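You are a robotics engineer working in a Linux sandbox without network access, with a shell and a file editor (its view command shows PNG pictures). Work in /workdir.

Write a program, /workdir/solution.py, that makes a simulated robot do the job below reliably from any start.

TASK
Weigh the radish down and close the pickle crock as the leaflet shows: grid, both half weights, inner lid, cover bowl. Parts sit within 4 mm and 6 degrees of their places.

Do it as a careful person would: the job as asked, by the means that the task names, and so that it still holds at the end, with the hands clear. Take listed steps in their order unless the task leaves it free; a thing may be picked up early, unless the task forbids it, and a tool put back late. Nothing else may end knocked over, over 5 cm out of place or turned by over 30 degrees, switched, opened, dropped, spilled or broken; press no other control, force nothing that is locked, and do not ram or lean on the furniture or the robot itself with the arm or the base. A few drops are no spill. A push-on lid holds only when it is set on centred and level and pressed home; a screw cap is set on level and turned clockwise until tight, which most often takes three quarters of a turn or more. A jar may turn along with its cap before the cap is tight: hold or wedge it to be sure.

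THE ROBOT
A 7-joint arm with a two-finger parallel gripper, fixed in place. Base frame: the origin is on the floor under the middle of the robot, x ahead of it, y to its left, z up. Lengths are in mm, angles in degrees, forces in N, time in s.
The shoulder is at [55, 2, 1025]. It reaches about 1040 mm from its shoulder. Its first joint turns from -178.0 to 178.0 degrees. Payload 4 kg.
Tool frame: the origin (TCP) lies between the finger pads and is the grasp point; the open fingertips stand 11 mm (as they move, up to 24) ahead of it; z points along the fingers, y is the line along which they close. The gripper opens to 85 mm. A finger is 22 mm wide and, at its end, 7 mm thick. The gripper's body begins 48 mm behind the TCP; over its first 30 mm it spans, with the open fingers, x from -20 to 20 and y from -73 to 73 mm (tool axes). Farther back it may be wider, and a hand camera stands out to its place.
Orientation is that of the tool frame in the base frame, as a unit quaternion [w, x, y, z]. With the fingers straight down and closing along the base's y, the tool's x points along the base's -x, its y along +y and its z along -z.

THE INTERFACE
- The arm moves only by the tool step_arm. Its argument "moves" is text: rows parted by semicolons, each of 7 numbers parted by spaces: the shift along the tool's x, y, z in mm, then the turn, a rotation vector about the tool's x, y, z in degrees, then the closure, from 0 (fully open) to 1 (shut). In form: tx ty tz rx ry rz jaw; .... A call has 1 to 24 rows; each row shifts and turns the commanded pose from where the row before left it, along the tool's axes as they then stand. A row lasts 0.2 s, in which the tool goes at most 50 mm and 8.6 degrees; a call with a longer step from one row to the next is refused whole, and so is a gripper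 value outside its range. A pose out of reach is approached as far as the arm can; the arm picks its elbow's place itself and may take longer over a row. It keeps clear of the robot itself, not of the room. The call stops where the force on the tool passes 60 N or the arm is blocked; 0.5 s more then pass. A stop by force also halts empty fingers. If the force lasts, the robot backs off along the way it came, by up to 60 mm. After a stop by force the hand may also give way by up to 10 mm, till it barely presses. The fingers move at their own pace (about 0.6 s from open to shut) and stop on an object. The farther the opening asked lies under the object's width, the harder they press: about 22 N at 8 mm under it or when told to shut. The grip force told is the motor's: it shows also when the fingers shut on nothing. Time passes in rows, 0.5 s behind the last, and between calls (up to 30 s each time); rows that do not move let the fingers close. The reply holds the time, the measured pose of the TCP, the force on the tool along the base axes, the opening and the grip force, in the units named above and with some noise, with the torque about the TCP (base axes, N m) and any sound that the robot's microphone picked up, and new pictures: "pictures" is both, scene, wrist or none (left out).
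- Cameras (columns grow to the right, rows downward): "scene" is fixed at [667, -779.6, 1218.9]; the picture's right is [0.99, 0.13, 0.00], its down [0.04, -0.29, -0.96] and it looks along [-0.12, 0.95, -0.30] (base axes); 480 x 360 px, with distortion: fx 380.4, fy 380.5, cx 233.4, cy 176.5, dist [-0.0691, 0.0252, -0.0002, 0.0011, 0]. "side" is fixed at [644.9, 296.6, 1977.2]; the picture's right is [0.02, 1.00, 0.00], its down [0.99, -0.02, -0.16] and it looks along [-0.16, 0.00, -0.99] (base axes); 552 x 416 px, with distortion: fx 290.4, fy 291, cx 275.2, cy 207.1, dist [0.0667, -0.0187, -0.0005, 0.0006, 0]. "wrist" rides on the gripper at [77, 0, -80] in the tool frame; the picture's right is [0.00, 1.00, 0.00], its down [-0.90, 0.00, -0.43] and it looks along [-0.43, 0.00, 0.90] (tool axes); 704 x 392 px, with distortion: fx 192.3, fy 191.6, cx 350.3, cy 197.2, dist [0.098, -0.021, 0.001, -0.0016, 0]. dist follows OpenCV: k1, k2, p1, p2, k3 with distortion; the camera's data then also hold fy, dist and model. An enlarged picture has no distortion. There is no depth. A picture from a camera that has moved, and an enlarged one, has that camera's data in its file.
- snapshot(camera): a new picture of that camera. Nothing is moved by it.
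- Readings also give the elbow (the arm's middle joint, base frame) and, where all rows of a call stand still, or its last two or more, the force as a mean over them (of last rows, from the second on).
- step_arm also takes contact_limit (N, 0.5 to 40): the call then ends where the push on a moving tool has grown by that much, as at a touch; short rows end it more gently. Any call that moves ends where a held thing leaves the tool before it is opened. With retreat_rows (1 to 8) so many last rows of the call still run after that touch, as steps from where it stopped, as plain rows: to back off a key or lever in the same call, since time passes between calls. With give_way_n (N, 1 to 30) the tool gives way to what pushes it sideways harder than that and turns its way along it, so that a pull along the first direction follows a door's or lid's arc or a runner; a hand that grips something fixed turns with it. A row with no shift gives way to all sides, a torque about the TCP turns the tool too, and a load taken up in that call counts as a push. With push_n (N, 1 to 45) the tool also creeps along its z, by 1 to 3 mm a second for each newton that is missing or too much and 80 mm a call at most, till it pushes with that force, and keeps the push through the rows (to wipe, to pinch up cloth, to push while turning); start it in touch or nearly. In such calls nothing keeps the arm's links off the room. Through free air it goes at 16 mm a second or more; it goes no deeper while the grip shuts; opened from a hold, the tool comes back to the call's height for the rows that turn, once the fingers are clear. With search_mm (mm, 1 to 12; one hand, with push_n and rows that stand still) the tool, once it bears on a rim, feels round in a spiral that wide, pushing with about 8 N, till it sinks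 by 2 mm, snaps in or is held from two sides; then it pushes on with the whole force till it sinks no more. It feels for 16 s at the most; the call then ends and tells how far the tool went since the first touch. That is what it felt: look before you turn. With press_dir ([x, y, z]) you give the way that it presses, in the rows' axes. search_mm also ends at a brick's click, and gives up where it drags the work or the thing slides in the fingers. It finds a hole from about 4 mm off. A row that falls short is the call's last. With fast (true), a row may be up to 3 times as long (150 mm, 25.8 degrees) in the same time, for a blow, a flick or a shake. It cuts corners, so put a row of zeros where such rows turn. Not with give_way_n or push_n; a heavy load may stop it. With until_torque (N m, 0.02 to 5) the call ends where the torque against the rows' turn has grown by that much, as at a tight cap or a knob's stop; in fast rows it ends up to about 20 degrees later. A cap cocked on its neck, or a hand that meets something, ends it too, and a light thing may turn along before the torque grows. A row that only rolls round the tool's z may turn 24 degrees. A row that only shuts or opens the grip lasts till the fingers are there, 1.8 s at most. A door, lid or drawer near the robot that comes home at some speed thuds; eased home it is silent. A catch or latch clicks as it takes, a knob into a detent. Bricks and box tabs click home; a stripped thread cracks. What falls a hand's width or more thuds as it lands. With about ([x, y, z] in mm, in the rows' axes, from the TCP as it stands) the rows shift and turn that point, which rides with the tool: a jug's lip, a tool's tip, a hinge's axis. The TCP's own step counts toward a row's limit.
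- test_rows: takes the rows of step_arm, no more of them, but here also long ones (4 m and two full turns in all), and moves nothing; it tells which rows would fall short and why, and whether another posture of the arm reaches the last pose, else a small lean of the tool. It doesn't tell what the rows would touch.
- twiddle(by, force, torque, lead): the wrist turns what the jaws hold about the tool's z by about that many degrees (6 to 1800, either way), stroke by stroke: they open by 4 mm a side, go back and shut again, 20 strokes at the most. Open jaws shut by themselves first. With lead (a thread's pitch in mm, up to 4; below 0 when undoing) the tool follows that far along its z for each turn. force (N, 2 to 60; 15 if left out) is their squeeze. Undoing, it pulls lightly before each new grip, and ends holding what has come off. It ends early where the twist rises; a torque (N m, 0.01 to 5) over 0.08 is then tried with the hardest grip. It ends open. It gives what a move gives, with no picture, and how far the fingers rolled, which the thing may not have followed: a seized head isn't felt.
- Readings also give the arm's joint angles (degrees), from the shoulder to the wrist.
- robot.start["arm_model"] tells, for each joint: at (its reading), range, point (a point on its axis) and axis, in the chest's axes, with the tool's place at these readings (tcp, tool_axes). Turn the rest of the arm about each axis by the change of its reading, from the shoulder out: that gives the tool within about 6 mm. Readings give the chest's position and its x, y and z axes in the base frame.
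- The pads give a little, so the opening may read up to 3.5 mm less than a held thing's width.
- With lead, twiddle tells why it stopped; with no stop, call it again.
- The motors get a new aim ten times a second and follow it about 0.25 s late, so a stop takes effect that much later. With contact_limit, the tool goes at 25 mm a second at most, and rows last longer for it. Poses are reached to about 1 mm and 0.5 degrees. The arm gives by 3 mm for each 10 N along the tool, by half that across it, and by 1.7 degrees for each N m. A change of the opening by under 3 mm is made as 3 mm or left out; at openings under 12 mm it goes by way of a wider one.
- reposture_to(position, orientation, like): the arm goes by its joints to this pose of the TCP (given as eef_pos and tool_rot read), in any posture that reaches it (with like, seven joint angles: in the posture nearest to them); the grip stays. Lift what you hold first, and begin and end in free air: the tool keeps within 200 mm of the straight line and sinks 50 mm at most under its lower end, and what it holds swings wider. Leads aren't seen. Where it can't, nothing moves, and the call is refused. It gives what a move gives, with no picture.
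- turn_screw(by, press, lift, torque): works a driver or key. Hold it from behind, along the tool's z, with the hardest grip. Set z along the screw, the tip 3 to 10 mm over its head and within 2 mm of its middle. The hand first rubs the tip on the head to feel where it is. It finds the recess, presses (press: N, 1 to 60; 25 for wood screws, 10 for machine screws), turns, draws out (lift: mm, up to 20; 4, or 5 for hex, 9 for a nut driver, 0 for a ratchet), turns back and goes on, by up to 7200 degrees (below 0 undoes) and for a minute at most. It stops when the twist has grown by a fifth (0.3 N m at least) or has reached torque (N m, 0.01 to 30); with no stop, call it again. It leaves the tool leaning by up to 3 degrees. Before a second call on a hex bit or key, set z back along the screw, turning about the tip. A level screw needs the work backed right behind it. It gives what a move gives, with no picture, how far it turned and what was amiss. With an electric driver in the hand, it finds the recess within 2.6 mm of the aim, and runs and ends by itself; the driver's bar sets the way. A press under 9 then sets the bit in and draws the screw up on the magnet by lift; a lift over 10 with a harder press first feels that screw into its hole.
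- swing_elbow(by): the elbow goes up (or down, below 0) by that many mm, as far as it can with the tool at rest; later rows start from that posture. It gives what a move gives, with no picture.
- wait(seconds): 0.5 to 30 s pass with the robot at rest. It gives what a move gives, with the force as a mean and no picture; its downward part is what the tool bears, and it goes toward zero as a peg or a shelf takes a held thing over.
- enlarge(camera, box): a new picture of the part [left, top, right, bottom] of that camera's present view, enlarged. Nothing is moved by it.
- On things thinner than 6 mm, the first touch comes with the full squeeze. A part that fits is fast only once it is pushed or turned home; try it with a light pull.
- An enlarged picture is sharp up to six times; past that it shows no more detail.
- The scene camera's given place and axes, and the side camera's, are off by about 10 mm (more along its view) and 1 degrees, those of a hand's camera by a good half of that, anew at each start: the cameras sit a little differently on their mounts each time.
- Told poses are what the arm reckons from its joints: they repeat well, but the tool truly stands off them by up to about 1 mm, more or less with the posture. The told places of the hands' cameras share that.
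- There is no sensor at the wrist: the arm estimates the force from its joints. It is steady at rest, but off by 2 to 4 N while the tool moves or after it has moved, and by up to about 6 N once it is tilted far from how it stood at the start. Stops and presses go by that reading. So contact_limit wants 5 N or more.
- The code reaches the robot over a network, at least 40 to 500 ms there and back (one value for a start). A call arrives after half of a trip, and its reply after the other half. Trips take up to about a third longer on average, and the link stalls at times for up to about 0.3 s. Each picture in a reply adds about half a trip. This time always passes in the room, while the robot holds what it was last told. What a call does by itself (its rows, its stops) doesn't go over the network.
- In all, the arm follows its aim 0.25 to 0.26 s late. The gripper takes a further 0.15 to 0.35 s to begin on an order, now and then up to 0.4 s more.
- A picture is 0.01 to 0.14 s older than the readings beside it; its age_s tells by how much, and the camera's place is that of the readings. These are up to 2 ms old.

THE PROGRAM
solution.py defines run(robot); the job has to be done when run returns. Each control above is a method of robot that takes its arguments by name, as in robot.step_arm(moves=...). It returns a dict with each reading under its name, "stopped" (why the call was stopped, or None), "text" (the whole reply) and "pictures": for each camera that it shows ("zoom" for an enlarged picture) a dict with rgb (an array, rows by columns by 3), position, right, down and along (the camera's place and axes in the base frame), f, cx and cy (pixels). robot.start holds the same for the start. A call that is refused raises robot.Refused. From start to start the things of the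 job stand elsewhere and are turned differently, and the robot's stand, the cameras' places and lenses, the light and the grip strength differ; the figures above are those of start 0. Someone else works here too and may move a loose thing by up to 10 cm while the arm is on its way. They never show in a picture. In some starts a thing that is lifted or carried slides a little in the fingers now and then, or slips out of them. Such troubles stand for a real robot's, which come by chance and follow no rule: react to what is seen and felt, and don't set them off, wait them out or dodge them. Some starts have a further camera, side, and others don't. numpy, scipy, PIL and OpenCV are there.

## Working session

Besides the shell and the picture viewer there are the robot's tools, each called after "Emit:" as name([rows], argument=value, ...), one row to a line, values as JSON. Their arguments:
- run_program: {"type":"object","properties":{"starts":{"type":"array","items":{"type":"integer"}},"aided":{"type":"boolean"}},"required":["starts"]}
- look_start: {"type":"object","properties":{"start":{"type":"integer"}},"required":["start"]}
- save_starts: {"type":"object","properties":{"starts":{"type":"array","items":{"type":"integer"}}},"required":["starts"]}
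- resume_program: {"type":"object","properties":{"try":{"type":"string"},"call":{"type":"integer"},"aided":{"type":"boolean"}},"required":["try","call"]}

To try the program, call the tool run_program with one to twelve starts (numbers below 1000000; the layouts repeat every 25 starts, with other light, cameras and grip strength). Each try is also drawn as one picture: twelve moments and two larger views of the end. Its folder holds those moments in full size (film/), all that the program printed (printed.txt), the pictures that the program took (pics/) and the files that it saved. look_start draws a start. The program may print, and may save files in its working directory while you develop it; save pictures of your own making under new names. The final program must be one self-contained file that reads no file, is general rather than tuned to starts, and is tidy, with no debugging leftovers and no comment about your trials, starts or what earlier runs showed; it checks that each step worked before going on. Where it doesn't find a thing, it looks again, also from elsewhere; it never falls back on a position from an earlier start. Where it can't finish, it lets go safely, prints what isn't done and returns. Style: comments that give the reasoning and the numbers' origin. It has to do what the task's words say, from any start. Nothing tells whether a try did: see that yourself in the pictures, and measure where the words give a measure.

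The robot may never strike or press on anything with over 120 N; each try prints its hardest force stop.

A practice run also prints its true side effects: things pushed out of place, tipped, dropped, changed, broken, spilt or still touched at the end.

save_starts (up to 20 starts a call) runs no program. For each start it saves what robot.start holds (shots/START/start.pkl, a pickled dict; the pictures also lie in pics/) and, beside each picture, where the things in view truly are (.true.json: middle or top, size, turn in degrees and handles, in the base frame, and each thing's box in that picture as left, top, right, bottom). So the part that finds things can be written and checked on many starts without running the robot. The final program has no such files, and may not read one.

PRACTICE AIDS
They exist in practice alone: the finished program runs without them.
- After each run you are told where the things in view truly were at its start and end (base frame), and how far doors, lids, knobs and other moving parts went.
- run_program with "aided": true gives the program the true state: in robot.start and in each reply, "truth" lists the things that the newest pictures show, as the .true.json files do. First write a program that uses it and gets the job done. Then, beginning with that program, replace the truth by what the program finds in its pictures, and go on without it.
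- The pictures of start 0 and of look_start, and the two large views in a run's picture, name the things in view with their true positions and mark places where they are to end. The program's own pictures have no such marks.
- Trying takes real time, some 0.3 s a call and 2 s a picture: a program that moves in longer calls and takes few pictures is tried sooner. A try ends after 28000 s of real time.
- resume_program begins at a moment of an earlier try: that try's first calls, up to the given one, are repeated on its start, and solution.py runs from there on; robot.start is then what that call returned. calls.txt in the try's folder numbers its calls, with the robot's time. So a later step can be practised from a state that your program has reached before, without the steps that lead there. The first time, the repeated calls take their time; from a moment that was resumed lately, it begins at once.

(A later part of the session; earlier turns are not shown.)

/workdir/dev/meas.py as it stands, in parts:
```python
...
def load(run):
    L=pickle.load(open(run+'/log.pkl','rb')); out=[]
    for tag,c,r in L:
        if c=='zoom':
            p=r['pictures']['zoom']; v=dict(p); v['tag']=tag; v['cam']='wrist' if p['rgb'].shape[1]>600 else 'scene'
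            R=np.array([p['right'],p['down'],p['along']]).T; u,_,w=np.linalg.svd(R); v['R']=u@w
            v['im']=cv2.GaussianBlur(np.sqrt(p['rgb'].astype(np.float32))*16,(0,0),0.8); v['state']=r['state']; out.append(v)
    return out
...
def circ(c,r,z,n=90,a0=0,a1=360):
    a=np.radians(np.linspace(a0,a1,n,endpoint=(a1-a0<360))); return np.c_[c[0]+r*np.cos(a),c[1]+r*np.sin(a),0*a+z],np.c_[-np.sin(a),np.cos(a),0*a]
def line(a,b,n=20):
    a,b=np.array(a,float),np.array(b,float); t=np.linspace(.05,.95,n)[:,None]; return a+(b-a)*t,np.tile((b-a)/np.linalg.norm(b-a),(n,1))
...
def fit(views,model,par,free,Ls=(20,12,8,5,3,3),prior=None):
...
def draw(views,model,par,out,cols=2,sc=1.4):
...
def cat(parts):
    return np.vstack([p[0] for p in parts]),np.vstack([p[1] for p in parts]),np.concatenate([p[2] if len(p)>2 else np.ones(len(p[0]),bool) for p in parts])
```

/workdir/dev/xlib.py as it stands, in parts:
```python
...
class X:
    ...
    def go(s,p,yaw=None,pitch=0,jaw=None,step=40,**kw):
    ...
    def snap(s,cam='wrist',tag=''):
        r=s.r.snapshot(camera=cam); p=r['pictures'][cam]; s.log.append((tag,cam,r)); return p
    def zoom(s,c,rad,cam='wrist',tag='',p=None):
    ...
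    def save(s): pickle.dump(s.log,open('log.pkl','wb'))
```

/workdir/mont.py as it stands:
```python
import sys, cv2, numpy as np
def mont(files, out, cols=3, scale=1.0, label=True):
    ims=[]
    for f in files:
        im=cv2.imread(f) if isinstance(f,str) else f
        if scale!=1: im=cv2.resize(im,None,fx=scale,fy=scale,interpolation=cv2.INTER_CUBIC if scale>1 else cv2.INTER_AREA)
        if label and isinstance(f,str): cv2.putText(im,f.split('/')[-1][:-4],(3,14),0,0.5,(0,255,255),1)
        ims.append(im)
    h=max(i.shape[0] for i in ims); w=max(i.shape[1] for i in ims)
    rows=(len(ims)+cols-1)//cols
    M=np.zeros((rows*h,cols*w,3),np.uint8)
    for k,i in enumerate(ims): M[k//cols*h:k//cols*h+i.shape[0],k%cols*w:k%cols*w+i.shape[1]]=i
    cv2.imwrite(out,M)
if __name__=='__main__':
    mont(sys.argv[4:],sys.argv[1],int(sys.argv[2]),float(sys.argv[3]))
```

View /workdir/tmp/m.png

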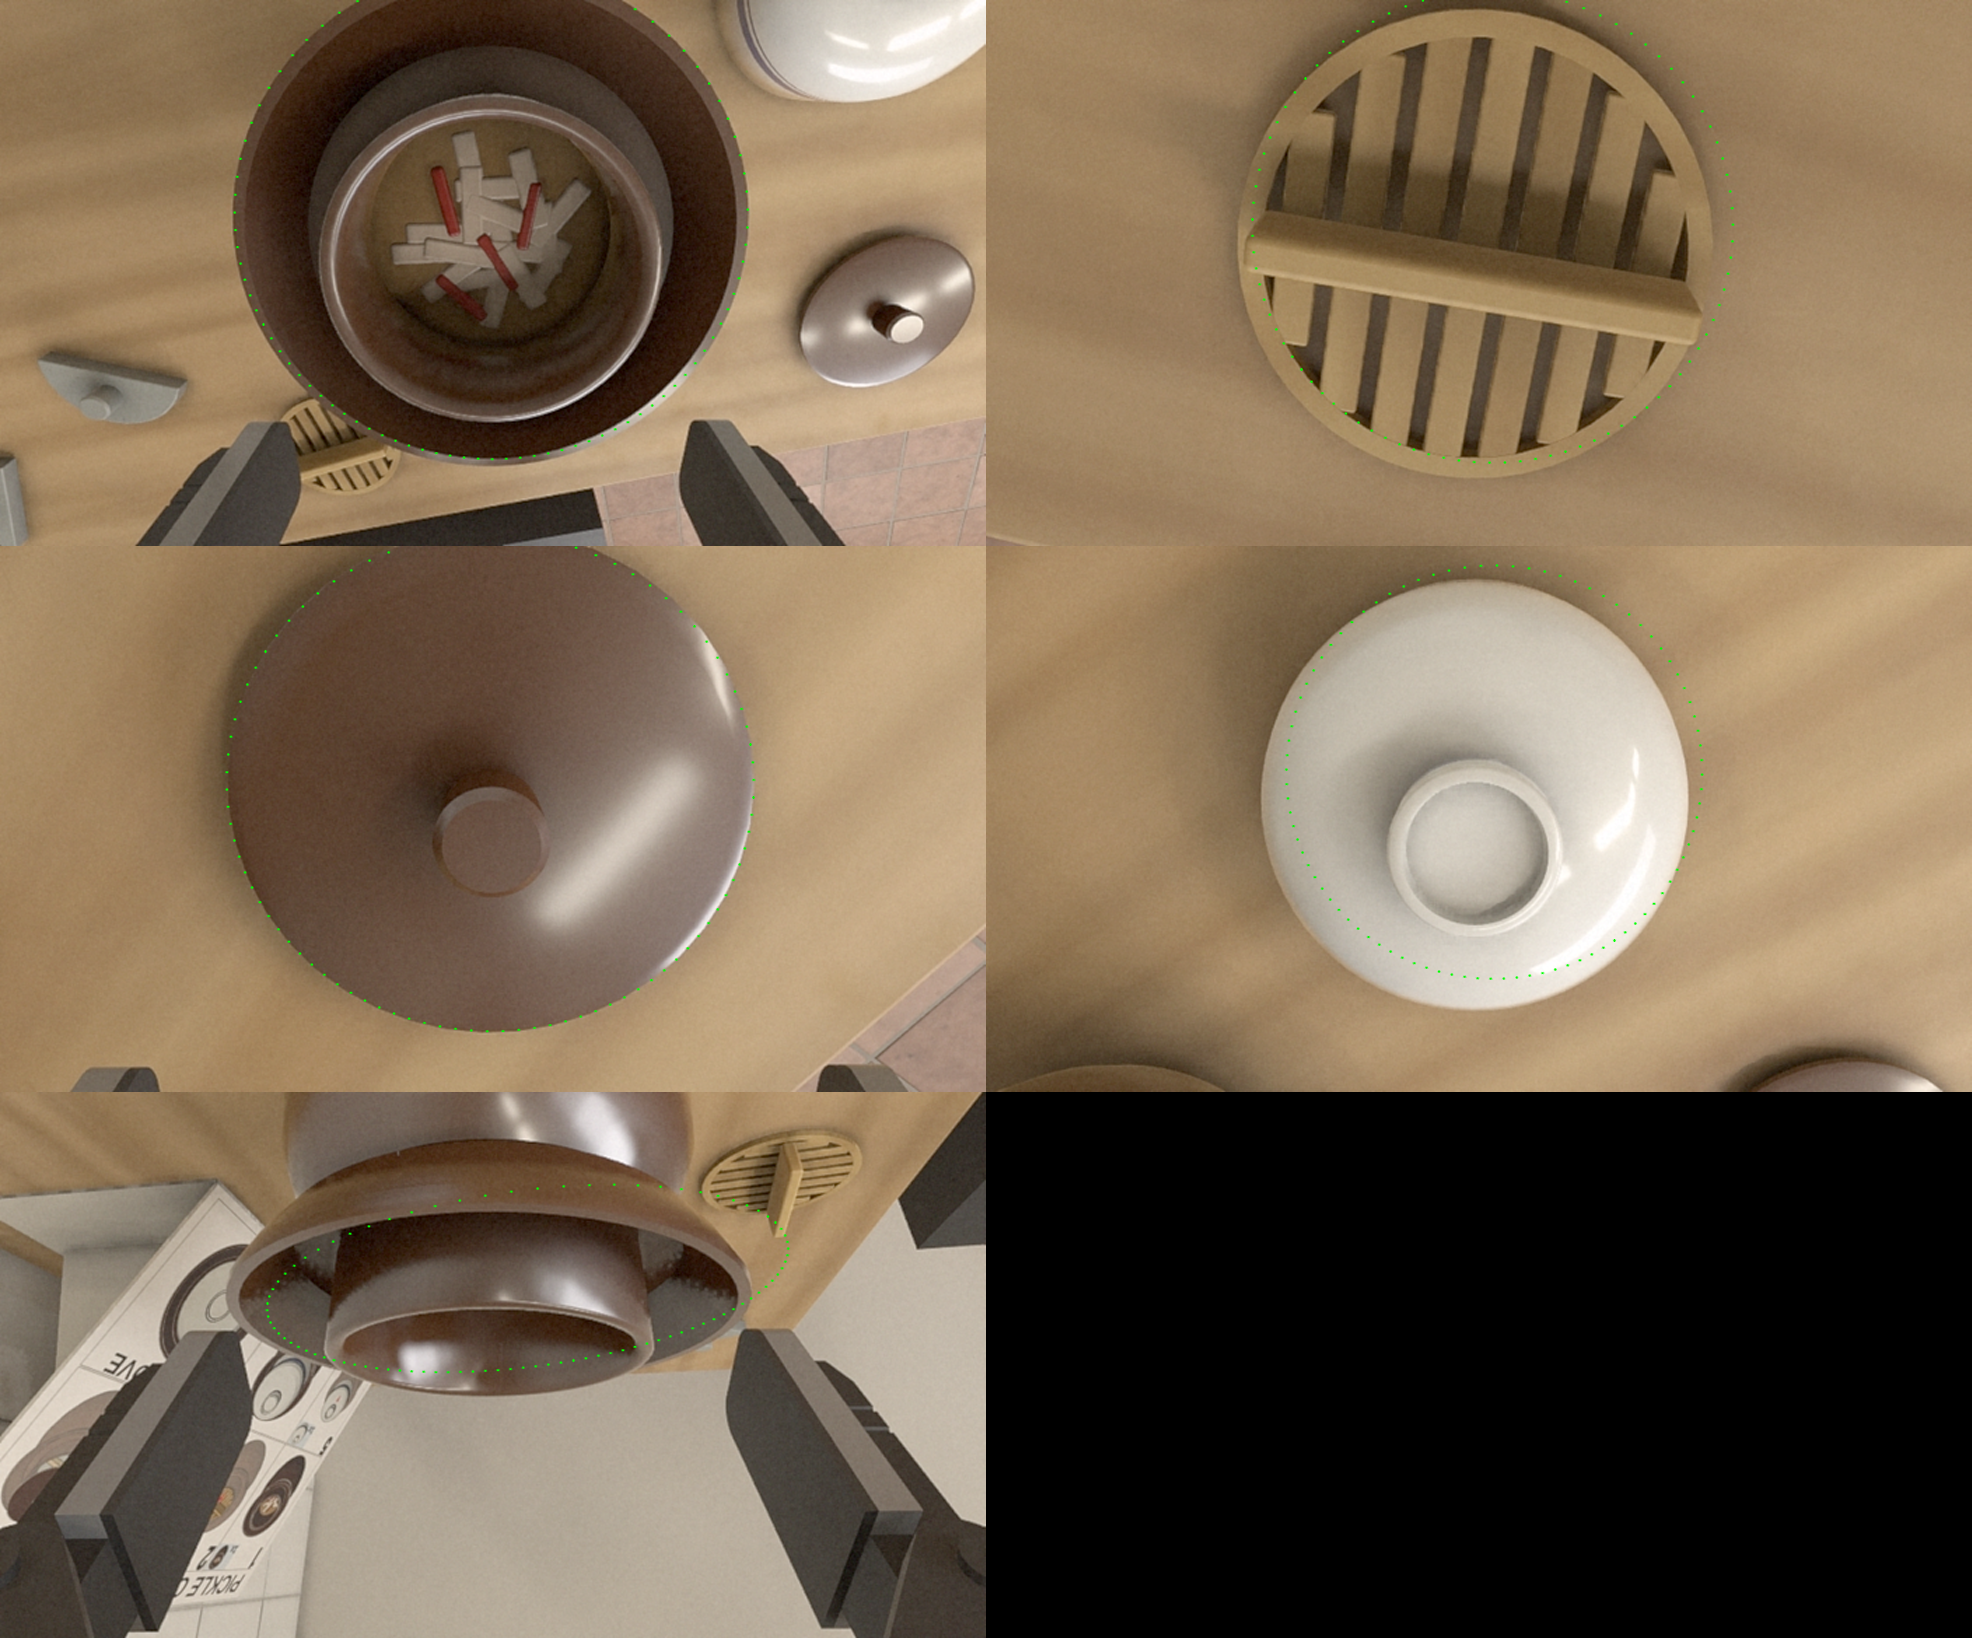

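```bash
cd /workdir; cat > dev/m1.py <<'E'
from meas import *
V=load('runs/006_start12'); W=[v for v in V if v['cam']=='wrist']
par={c+str(i):0. for c in 'ws' for i in range(6)}
par.update(cx=480,cy=-100,cr=92,cz=898,lx=331,ly=-351,lr=58,lz=748,gx=308,gy=69,gr=50.5,gz=744,gri=46,bx=552,by=-313,br=67,bz=770,
  wx=399,wy=213,wa=62,wr=50.3,wf=5.3,wh=14,wk=25,wkr=9,wkz=32,nr=58,nz=906,nri=53,nzi=906,cri=88,czi=898,ga=96,gl=45,gw=4,gh=28,lkr=9,lkz=770,bkr=22,bkri=18,bkz=828)
def place(c,a,parts):
    R=Rot.from_euler('z',a,degrees=True).as_matrix(); return [(p[0]@R.T+c,p[1]@R.T)+tuple(p[2:]) for p in parts]
def facing(p,o,sign=1):
    n=np.c_[p[1][:,1],-p[1][:,0],0*p[1][:,0]]; return (p[0],p[1],sign*((o-p[0])*n).sum(1)>0)
full=False
def model(q,v,o):
    t=v['tag']
    if t=='crock': 
        c=(q['cx'],q['cy']); l=[circ(c,q['cr'],q['cz'])]
        if full: l+=[circ(c,q['nr'],q['nz']),circ(c,q['nri'],q['nzi']),circ(c,q['cri'],q['czi'])]
        return cat(l)
    if t=='lid': return cat([circ((q['lx'],q['ly']),q['lr'],q['lz'])]+([circ((q['lx'],q['ly']),q['lkr'],q['lkz'],30)] if full else []))
    if t=='grid': 
        l=[circ((0,0),q['gr'],q['gz'])]
        if full: l+=[circ((0,0),q['gri'],q['gz'])]+[line((-q['gl'],s*q['gw'],740+q['gh']),(q['gl'],s*q['gw'],740+q['gh'])) for s in(1,-1)]+[line((s*q['gl'],-3,740+q['gh']),(s*q['gl'],3,740+q['gh']),5) for s in(1,-1)]
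        return cat(place([q['gx'],q['gy'],0],q['ga'],l))
    if t=='bowl': return cat([circ((q['bx'],q['by']),q['br'],q['bz'])]+([circ((q['bx'],q['by']),q['bkr'],q['bkz']-1,40),circ((q['bx'],q['by']),q['bkri'],q['bkz'],40)] if full else []))
    if t=='w1':
        r,f=q['wr'],q['wf']; y0=-(r+f)/2; a=np.degrees(np.arcsin(f/r)); h=np.sqrt(r*r-f*f)
        l=[circ((0,y0),r,740+q['wh'],50,a+2,178-a),line((-h,y0+f,740+q['wh']),(h,y0+f,740+q['wh']),30)]
        if full: l+=[circ((0,y0+q['wk']),q['wkr'],740+q['wkz'],30)]
        return cat(place([q['wx'],q['wy'],0],q['wa'],l))
if __name__=='__main__':
    ws=['w%d'%i for i in range(6)]
    pri={k:(0,.5 if int(k[1])<3 else .05) for k in ws}
    fit([v for v in W if v['tag'] in('crock','lid','w1')],model,par,ws+['cz'],prior=pri,Ls=(25,15,8,4))
    pri={k:(0,2 if int(k[1])<3 else .2) for k in ws}
    fit(W,model,par,ws+['cz','bz','cx','cy','lx','ly','gx','gy','bx','by','wx','wy','wa','wh','lz'],prior=pri,Ls=(8,5,3,3))
    full=True
    draw([W[0],W[4],W[6],W[9],W[12],W[-2],W[-1]],model,par,'tmp/m.png',sc=1.3)
    pickle.dump(par,open('tmp/par.pkl','wb'))
E
python3 dev/m1.py
```

```text
med res 1.04 {'w0': -3.07, 'w1': 2.94, 'w2': 5.59, 'w3': -0.03, 'w4': 1.1, 'w5': -0.28, 'cz': 894.91}
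med res 0.29 {'w0': -0.07, 'w1': 1.45, 'w2': 6.96, 'w3': -0.16, 'w4': 0.28, 'w5': 0.01, 'cz': 893.01, 'bz': 784.75, 'cx': 480.73, 'cy': -99.89, 'lx': 331.67, 'ly': -351.26, 'gx': 308.53, 'gy': 69.71, 'bx': 553.14, 'by': -312.51, 'wx': 400.38, 'wy': 213.55, 'wa': 60.47, 'wh': 11.57, 'lz': 749.46}
```

View /workdir/tmp/m.png

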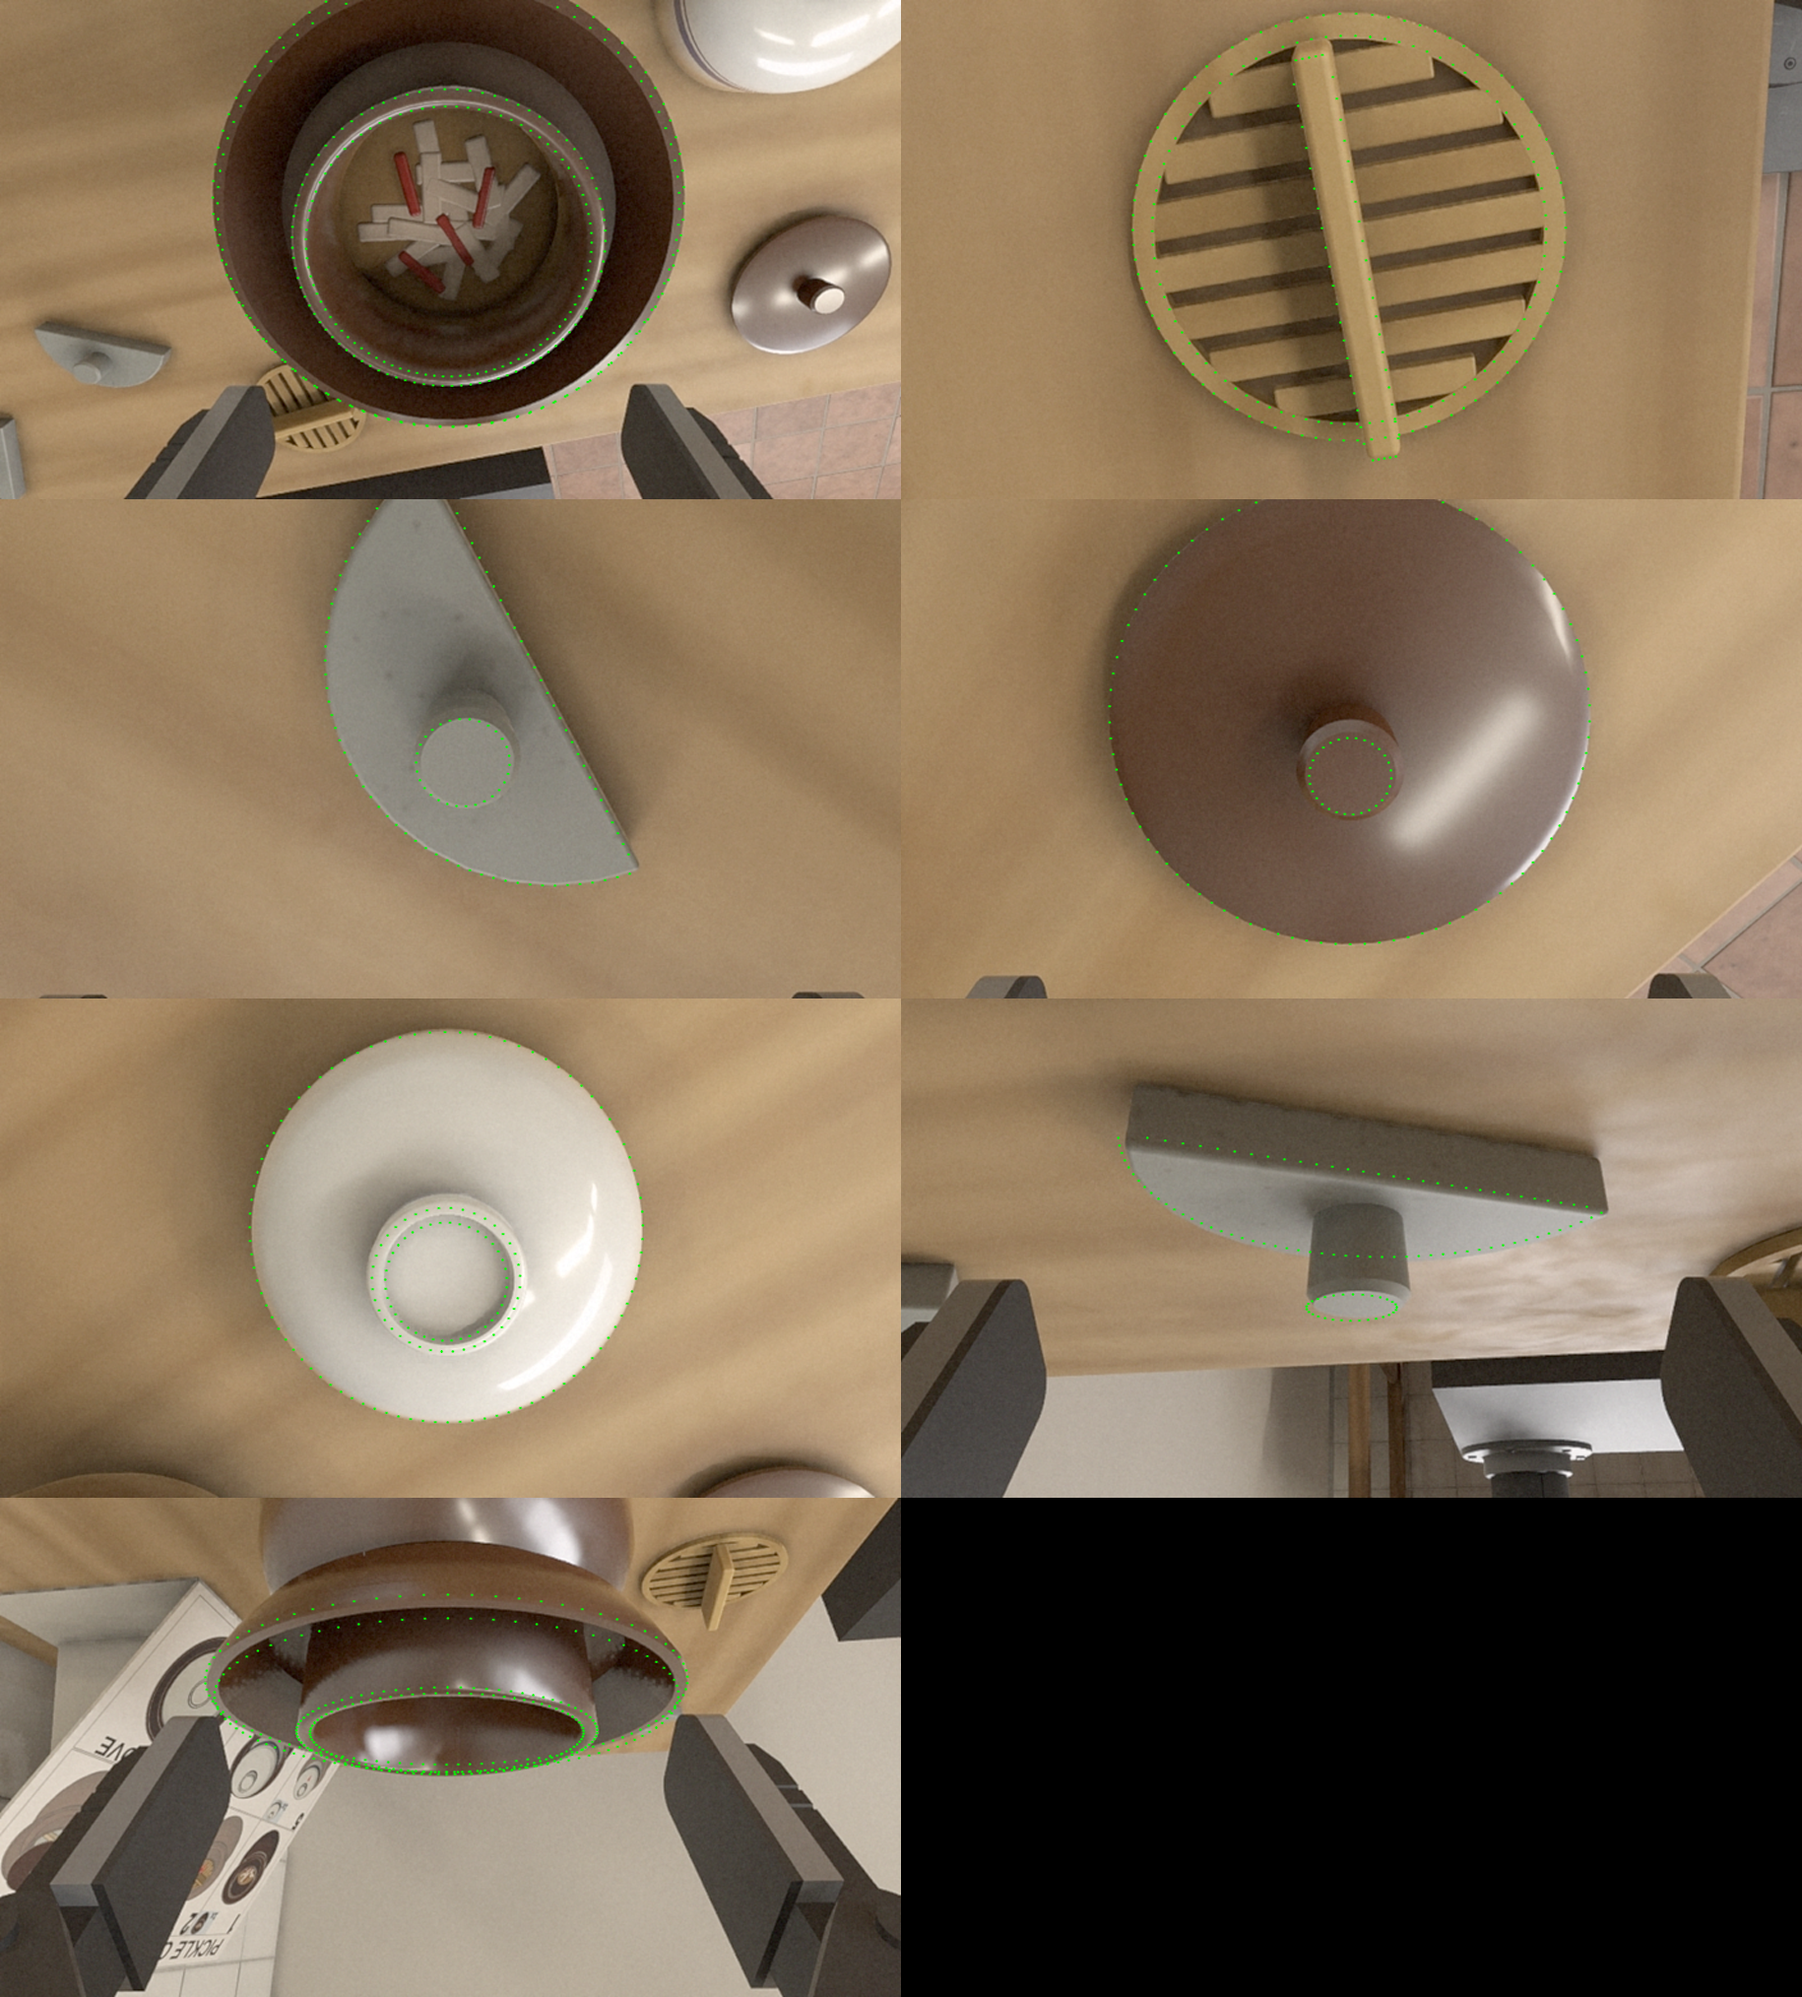

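```bash
cd /workdir; cat > dev/e2.py <<'E'
def run(robot):
    x=X(robot); C=np.array([480.,-100.])
    def tr(tag):
        r=robot.snapshot(camera='wrist'); print('   TRUTH',tag,[(t['name'],t['centre'],t['yaw'],t['tilt']) for t in r['truth']['things']] if isinstance(r['truth'],dict) else [(t['name'],t['centre'],t['yaw'],t['tilt']) for t in r['truth']])
        x.log.append((tag,'wrist',r)); return r['pictures']['wrist']
    def u(a): return np.array([np.cos(np.radians(a)),np.sin(np.radians(a))])
    x.go([450,0,1050],0)
    jobs=[('grid',np.array([308,69.]),96,772,30,0,C,90,25),
          ('w1',np.array([399,213.])-2.8*u(152),-28,781,45,0,C-25*u(0),0,30),
          ('w2',np.array([328,379.])-2.8*u(60),60,781,45,0,C+25*u(0),0,30),
          ('lid',np.array([331,-351.]),-50,779,45,0,C,0,45),
          ('bowl',np.array([552,-313.]),-30,835,70,0,C,0,70)]
    for k,p,yaw,z,wo,wc,q,qyaw,wr in jobs:
        x.go([*p,1000],yaw,jaw=1-wo/85)
        x.go([*p,z+30]); x.go([*p,z],step=10); 
        pic=tr(k+' pre'); x.zoom([*p,z-25],60,tag=k+' pre',p=pic)
        x.go([*p,z],jaw=1); print(robot.wait(seconds=0.5)['text'].replace('\n',' | '))
        x.go([*p,z+60],step=15); pic=tr(k+' lifted'); x.zoom([*p,z+35],62,tag=k+' held',p=pic)
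        H=z-740+908+12
        x.go([*p,H+20]); x.go([*q,H+20],qyaw); x.go([*q,H]); 
        e=np.array(x.last['eef_pos'])[:2]-q; q=q-e; x.go([*q,H])
        pic=tr(k+' above'); x.zoom([*q,H-35],75,tag=k+' above',p=pic)
        r=x.go([*q,H-90],step=10,contact_limit=6); print(r['text'].replace('\n',' | '))
        print(robot.wait(seconds=0.5)['text'].replace('\n',' | '))
        pic=tr(k+' down'); x.zoom(x.p-[0,0,25],70,tag=k+' down',p=pic)
        x.go(x.p,jaw=1-wr/85); robot.wait(seconds=0.5)
        x.go([*x.p[:2],x.p[2]+50],step=10); x.go([*C,1010]); pic=tr(k+' after'); x.zoom([*C,900],100,tag=k+' after',p=pic)
        x.go([*C,1040])
    p=x.snap('scene'); x.zoom([*C,860],130,'scene','end',p)
    x.save()
E
cat dev/xlib.py dev/e2.py > solution.py
```

```text
(no output)
```

Emit:
run_program(starts=[12], aided=true)

```text
start 12: the program ran to its end; ended at 141 s after 138 calls; force stops 0; side effects: none; picture: runs/007_start12/film.png
truly, at the start (base frame, mm): bamboo grid middle [308.0, 69.0, 754.0], turned 96.0 degrees; half weight middle [399.0, 213.0, 756.0], turned 62.0 degrees; half weight middle [328.0, 379.0, 756.0], turned -30.0 degrees; inner lid middle [331.0, -351.0, 755.0], turned -37.0 degrees; cover bowl middle [552.0, -313.0, 784.0], turned -73.0 degrees; pickle crock middle [480.0, -100.0, 824.0], turned -90.0 degrees
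truly, at the end (base frame, mm): bamboo grid middle [479.0, -101.0, 872.0], turned 91.0 degrees; half weight middle [400.0, 212.0, 756.0], turned 63.0 degrees; half weight middle [507.0, -102.0, 879.0], turned -89.0 degrees; inner lid middle [480.0, -100.0, 916.0], turned 14.0 degrees; cover bowl middle [480.0, -100.0, 916.0], turned -45.0 degrees; pickle crock middle [480.0, -100.0, 824.0], turned -90.0 degrees
p_width: 47.2 | grip_force: 38.0 | joint angles: [-26.5, 21.5, -18.0, 94.3, 7.2, 65.0, 6.6] | elbow: [193.9, -73.2, 1416.8] | joints allow a turn about the tool's z of: [200.0, -220.0] | chest position: [0.2, 0.2, 1024.7] | chest axes: [[1.0, 0.0, 0.0], [0.0, 1.0, 0.0], [0.0, 0.0, 1.0]] | stopped in row 5: the force on the tool changed by as much as was asked; the commanded pose now lies on the row's line, as far along as the tool got
t: 134.4 | eef_pos: [480.3, -100.3, 977.1] | tool_rot: [0.001, 1.0, -0.001, 0.003] | ft_force: [-3.4, -1.6, -1.2] | mean force: [-3.32, -1.65, -1.13] | ft_torque: [0.2, -0.3, -0.01] | grip_width: 47.2 | grip_force: 38.1 | joint angles: [-26.5, 21.5, -18.0, 94.3, 7.3, 65.0, 6.6] | elbow: [193.9, -73.2, 1416.8] | chest position: [0.2, 0.2, 1024.7] | chest axes: [[1.0, 0.0, -0.0001], [0.0, 1.0, 0.0], [0.0001, 0.0, 1.0]]
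   TRUTH bowl down [('bamboo grid', [479.0, -101.0, 872.0], 91.0, 0), ('half weight', [400.0, 212.0, 756.0], 63.0, 0), ('half weight', [507.0, -102.0, 879.0], -89.0, 0), ('inner lid', [480.0, -100.0, 916.0], 14.0, 0), ('cover bowl', [480.0, -100.0, 916.0], -45.0, 0), ('pickle crock', [480.0, -100.0, 824.0], -90.0, 0)]
bowl down [241, 137, 459, 362] 1.80 times; it has an f, cx and cy of its own (390, 704, 3) 347.1 351.9 108.1
t 135.5 cmd [ 480.4 -100.3  977.1] -0.0 got [480.5, -100.4, 977.3] rot err [ 0.23 -0.    0.11] F [-3.2, -1.5, 1.1] w 70.0 0.1 J [-26.6, 21.8, -18.0, 93.8, 7.1, 65.6, 6.8]
t 138.4 cmd [ 480.4 -100.3 1027.1] -0.0 got [479.7, -100.5, 1027.0] rot err [ 0.23 -0.11  0.11] F [-3.3, 1.5, 1.6] w 70.0 0.1 J [-26.7, 19.3, -18.0, 87.8, 5.9, 74.0, 7.8]
t 139.5 cmd [ 480. -100. 1010.] -0.0 got [479.6, -100.0, 1009.4] rot err [ 0.23 -0.11  0.11] F [-3.6, 0.1, 0.9] w 70.0 0.1 J [-26.5, 20.0, -17.9, 90.1, 6.2, 71.1, 7.6]
   TRUTH bowl after [('bamboo grid', [479.0, -101.0, 872.0], 91.0, 0), ('half weight', [400.0, 212.0, 756.0], 63.0, 0), ('half weight', [507.0, -102.0, 879.0], -89.0, 0), ('inner lid', [480.0, -100.0, 916.0], 14.0, 0), ('cover bowl', [480.0, -100.0, 916.0], -45.0, 0), ('pickle crock', [480.0, -100.0, 824.0], -90.0, 0)]
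bowl after [254, 85, 447, 278] 2.06 times; it has an f, cx and cy of its own (390, 704, 3) 396.6 351.1 225.8
t 140.7 cmd [ 480. -100. 1040.] -0.0 got [479.4, -99.8, 1040.0] rot err [ 0.23 -0.    0.11] F [-0.6, -1.6, 0.7] w 70.0 0.2 J [-26.4, 18.7, -17.8, 86.0, 5.6, 76.3, 8.1]
end [229, 129, 319, 218] 4.02 times; it has an f, cx and cy of its own (358, 480, 3) 1828.4 76.4 191.3
```

```bash
cd /workdir; python3 - <<'E'
import re
for l in open('runs/007_start12/printed.txt'):
    l=l.rstrip()
    if l.startswith('t: '): print('  ',re.sub(r'\| (joint angles|elbow|chest position|chest axes|tool_rot|ft_torque|joints allow[^:]*): [^|]*','',l)[:230])
    elif 'TRUTH' in l: print(l.replace('bamboo ','').replace('half ','').replace('.0','').replace("'",'').split(', (pickle')[0])
    elif l.startswith('SHORT'): print(l[:150])
E
F=$(ls runs/007_start12/pics/*zoom.png); python3 mont.py tmp/m.png 5 0.56 $F
```

```text
   TRUTH grid pre [(grid, [308, 69, 754], 96, 0), (weight, [399, 213, 756], 62, 0), (weight, [328, 379, 756], -30, 0), (inner lid, [331, -351, 755], -37, 0), (cover bowl, [552, -313, 784], -73, 0)
   t: 14.2 | eef_pos: [308.3, 68.7, 772.0] | ft_force: [-3.5, 2.0, 4.7] | mean force: [-3.37, 0.84, 2.01] | grip_width: 8.0 | grip_force: 38.5 
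   TRUTH grid lifted [(grid, [307, 70, 814], 96, 0), (weight, [399, 213, 756], 62, 0), (weight, [328, 379, 756], -30, 0), (inner lid, [331, -351, 755], -37, 0), (cover bowl, [552, -313, 784], -73, 0)
   TRUTH grid above [(grid, [480, -101, 927], 90, 1), (weight, [399, 213, 756], 62, 0), (weight, [328, 379, 756], -30, 0), (inner lid, [331, -351, 755], -37, 0), (cover bowl, [552, -313, 784], -73, 0)
SHORT stopped in row 7: the force on the tool changed by as much as was asked; the commanded pose now lies on the row's line, as far along as the tool
   t: 25.0 | eef_pos: [480.5, -101.4, 897.4] | ft_force: [-2.4, -0.1, 0.5] | grip_width: 8.0 | grip_force: 38.7 | stopped in row 7: the force on the tool changed by as much as was asked; the commanded pose now lies on the row's line,
   t: 26.0 | eef_pos: [480.6, -101.5, 897.4] | ft_force: [-2.3, -0.3, 0.2] | mean force: [-2.36, -0.12, 0.47] | grip_width: 8.0 | grip_force: 38.4 
   TRUTH grid down [(grid, [480, -101, 872], 90, 0), (weight, [399, 213, 756], 62, 0), (weight, [328, 379, 756], -30, 0), (inner lid, [331, -351, 755], -37, 0), (cover bowl, [552, -313, 784], -73, 0)
   TRUTH grid after [(grid, [481, -100, 872], 90, 0), (weight, [399, 213, 756], 62, 0), (weight, [328, 379, 756], -30, 0), (inner lid, [331, -351, 755], -37, 0), (cover bowl, [552, -313, 784], -73, 0)
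   TRUTH w1 pre [(grid, [481, -100, 872], 90, 0), (weight, [399, 213, 756], 62, 0), (weight, [328, 379, 756], -30, 0), (inner lid, [331, -351, 755], -37, 0), (cover bowl, [552, -313, 784], -73, 0)
   t: 42.5 | eef_pos: [400.4, 211.7, 780.5] | ft_force: [-2.7, 0.3, 2.4] | mean force: [-2.73, 0.25, 2.38] | grip_width: 20.9 | grip_force: 38.9 
SHORT stopped in row 4: the held thing left the tool; the commanded pose is now the measured one t: 43.7
   TRUTH w1 lifted [(grid, [481, -100, 872], 90, 0), (weight, [400, 212, 756], 63, 0), (weight, [328, 379, 756], -30, 0), (inner lid, [331, -351, 755], -37, 0), (cover bowl, [552, -313, 784], -73, 0)
   TRUTH w1 above [(grid, [481, -100, 872], 90, 0), (weight, [400, 212, 756], 63, 0), (weight, [328, 379, 756], -30, 0), (inner lid, [331, -351, 755], -37, 0), (cover bowl, [552, -313, 784], -73, 0)
SHORT stopped in row 9: the force on the tool changed by as much as was asked; the commanded pose now lies on the row's line, as far along as the tool
   t: 53.8 | eef_pos: [454.7, -100.0, 886.9] | ft_force: [-3.2, -1.1, 3.5] | grip_width: 0.0 | grip_force: 28.8 | stopped in row 9: the force on the tool changed by as much as was asked; the commanded pose now lies on the row's line,
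   t: 54.9 | eef_pos: [454.9, -100.0, 886.9] | ft_force: [-3.1, -1.1, 5.1] | mean force: [-2.79, -1.13, 2.79] | grip_width: 0.0 | grip_force: 31.4 
   TRUTH w1 down [(grid, [481, -100, 872], 90, 0), (weight, [400, 212, 756], 63, 0), (weight, [328, 379, 756], -30, 0), (inner lid, [331, -351, 755], -37, 0), (cover bowl, [552, -313, 784], -73, 0)
   TRUTH w1 after [(grid, [481, -101, 872], 90, 0), (weight, [400, 212, 756], 63, 0), (weight, [328, 379, 756], -30, 0), (inner lid, [331, -351, 755], -37, 0), (cover bowl, [552, -313, 784], -73, 0)
   TRUTH w2 pre [(grid, [481, -101, 872], 90, 0), (weight, [400, 212, 756], 63, 0), (weight, [328, 379, 756], -30, 0), (inner lid, [331, -351, 755], -37, 0), (cover bowl, [552, -313, 784], -73, 0)]
   t: 70.2 | eef_pos: [326.5, 376.7, 781.5] | ft_force: [-3.6, 0.8, 0.4] | mean force: [-3.62, 0.85, 0.3] | grip_width: 20.9 | grip_force: 39.1 
   TRUTH w2 lifted [(grid, [481, -101, 872], 90, 0), (weight, [400, 212, 756], 63, 0), (weight, [328, 379, 816], -30, 0), (inner lid, [331, -351, 755], -37, 0), (cover bowl, [552, -313, 784], -73, 0)]
   TRUTH w2 above [(grid, [481, -101, 872], 90, 0), (weight, [400, 212, 756], 63, 0), (weight, [508, -100, 935], -88, 0), (inner lid, [331, -351, 755], -37, 0), (cover bowl, [552, -313, 784], -73, 0)
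SHORT stopped in row 5: the force on the tool changed by as much as was asked; the commanded pose now lies on the row's line, as far along as the tool
   t: 81.6 | eef_pos: [505.2, -99.5, 926.9] | ft_force: [-4.2, -0.7, 0.0] | grip_width: 20.9 | grip_force: 38.6 | stopped in row 5: the force on the tool changed by as much as was asked; the commanded pose now lies on the row's line,
   t: 82.7 | eef_pos: [505.5, -99.6, 927.2] | ft_force: [-4.1, -0.8, 0.0] | mean force: [-4.06, -0.68, 0.19] | grip_width: 20.9 | grip_force: 38.5 
   TRUTH w2 down [(grid, [479, -101, 872], 91, 0), (weight, [400, 212, 756], 63, 0), (weight, [507, -99, 901], -88, 6), (inner lid, [331, -351, 755], -37, 0), (cover bowl, [552, -313, 784], -73, 0)
   TRUTH w2 after [(grid, [479, -101, 872], 91, 0), (weight, [400, 212, 756], 63, 0), (weight, [507, -102, 879], -89, 0), (inner lid, [331, -351, 755], -37, 0), (cover bowl, [552, -313, 784], -73, 0)
   TRUTH lid pre [(grid, [479, -101, 872], 91, 0), (weight, [400, 212, 756], 63, 0), (weight, [507, -102, 879], -89, 0), (inner lid, [331, -351, 755], -37, 0), (cover bowl, [552, -313, 784], -73, 0)
   t: 98.0 | eef_pos: [330.5, -351.4, 779.2] | ft_force: [-2.3, -1.5, 2.0] | mean force: [-2.62, -1.41, 2.37] | grip_width: 23.2 | grip_force: 38.5 
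   TRUTH lid lifted [(grid, [479, -101, 872], 91, 0), (weight, [400, 212, 756], 63, 0), (weight, [507, -102, 879], -89, 0), (inner lid, [332, -352, 815], -37, 0), (cover bowl, [552, -313, 784], -73, 0)
   TRUTH lid above [(grid, [479, -101, 872], 91, 0), (weight, [400, 212, 756], 63, 0), (weight, [507, -102, 879], -89, 0), (inner lid, [480, -100, 936], 13, 1), (cover bowl, [552, -313, 784], -73, 0)
SHORT stopped in row 3: the force on the tool changed by as much as was asked; the commanded pose now lies on the row's line, as far along as the tool
   t: 107.7 | eef_pos: [480.1, -99.5, 940.3] | ft_force: [-2.7, 1.0, 1.4] | grip_width: 23.2 | grip_force: 38.7 | stopped in row 3: the force on the tool changed by as much as was asked; the commanded pose now lies on the row's line,
   t: 108.8 | eef_pos: [480.2, -99.5, 940.4] | ft_force: [-2.9, 0.9, 1.4] | mean force: [-2.69, 0.96, 1.28] | grip_width: 23.2 | grip_force: 38.7 
   TRUTH lid down [(grid, [479, -101, 872], 91, 0), (weight, [400, 212, 756], 63, 0), (weight, [507, -102, 879], -89, 0), (inner lid, [480, -99, 916], 14, 0), (cover bowl, [552, -313, 784], -73, 0)
   TRUTH lid after [(grid, [479, -101, 872], 91, 0), (weight, [400, 212, 756], 63, 0), (weight, [507, -102, 879], -89, 0), (inner lid, [480, -100, 916], 14, 0), (cover bowl, [552, -313, 784], -73, 0)
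   TRUTH bowl pre [(grid, [479, -101, 872], 91, 0), (weight, [400, 212, 756], 63, 0), (weight, [507, -102, 879], -89, 0), (inner lid, [480, -100, 916], 14, 0), (cover bowl, [552, -313, 784], -73, 0)
   t: 123.4 | eef_pos: [551.6, -313.5, 834.6] | ft_force: [-2.3, -0.3, 1.2] | mean force: [-1.72, -0.77, 0.89] | grip_width: 47.6 | grip_force: 38.8 
   TRUTH bowl lifted [(grid, [479, -101, 872], 91, 0), (weight, [400, 212, 756], 63, 0), (weight, [507, -102, 879], -89, 0), (inner lid, [480, -100, 916], 14, 0), (cover bowl, [551, -313, 843], -73, 0)
   TRUTH bowl above [(grid, [479, -101, 872], 91, 0), (weight, [400, 212, 756], 63, 0), (weight, [507, -102, 879], -89, 0), (inner lid, [480, -100, 916], 14, 0), (cover bowl, [479, -100, 953], -45, 0)
SHORT stopped in row 5: the force on the tool changed by as much as was asked; the commanded pose now lies on the row's line, as far along as the tool
   t: 133.3 | eef_pos: [480.4, -100.3, 977.1] | ft_force: [-3.8, -1.6, -0.3] | grip_width: 47.2 | grip_force: 38.0 | stopped in row 5: the force on the tool changed by as much as was asked; the commanded pose now lies on the row's li
   t: 134.4 | eef_pos: [480.3, -100.3, 977.1] | ft_force: [-3.4, -1.6, -1.2] | mean force: [-3.32, -1.65, -1.13] | grip_width: 47.2 | grip_force: 38.1 
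   TRUTH bowl down [(grid, [479, -101, 872], 91, 0), (weight, [400, 212, 756], 63, 0), (weight, [507, -102, 879], -89, 0), (inner lid, [480, -100, 916], 14, 0), (cover bowl, [480, -100, 916], -45, 0)
   TRUTH bowl after [(grid, [479, -101, 872], 91, 0), (weight, [400, 212, 756], 63, 0), (weight, [507, -102, 879], -89, 0), (inner lid, [480, -100, 916], 14, 0), (cover bowl, [480, -100, 916], -45, 0)
```

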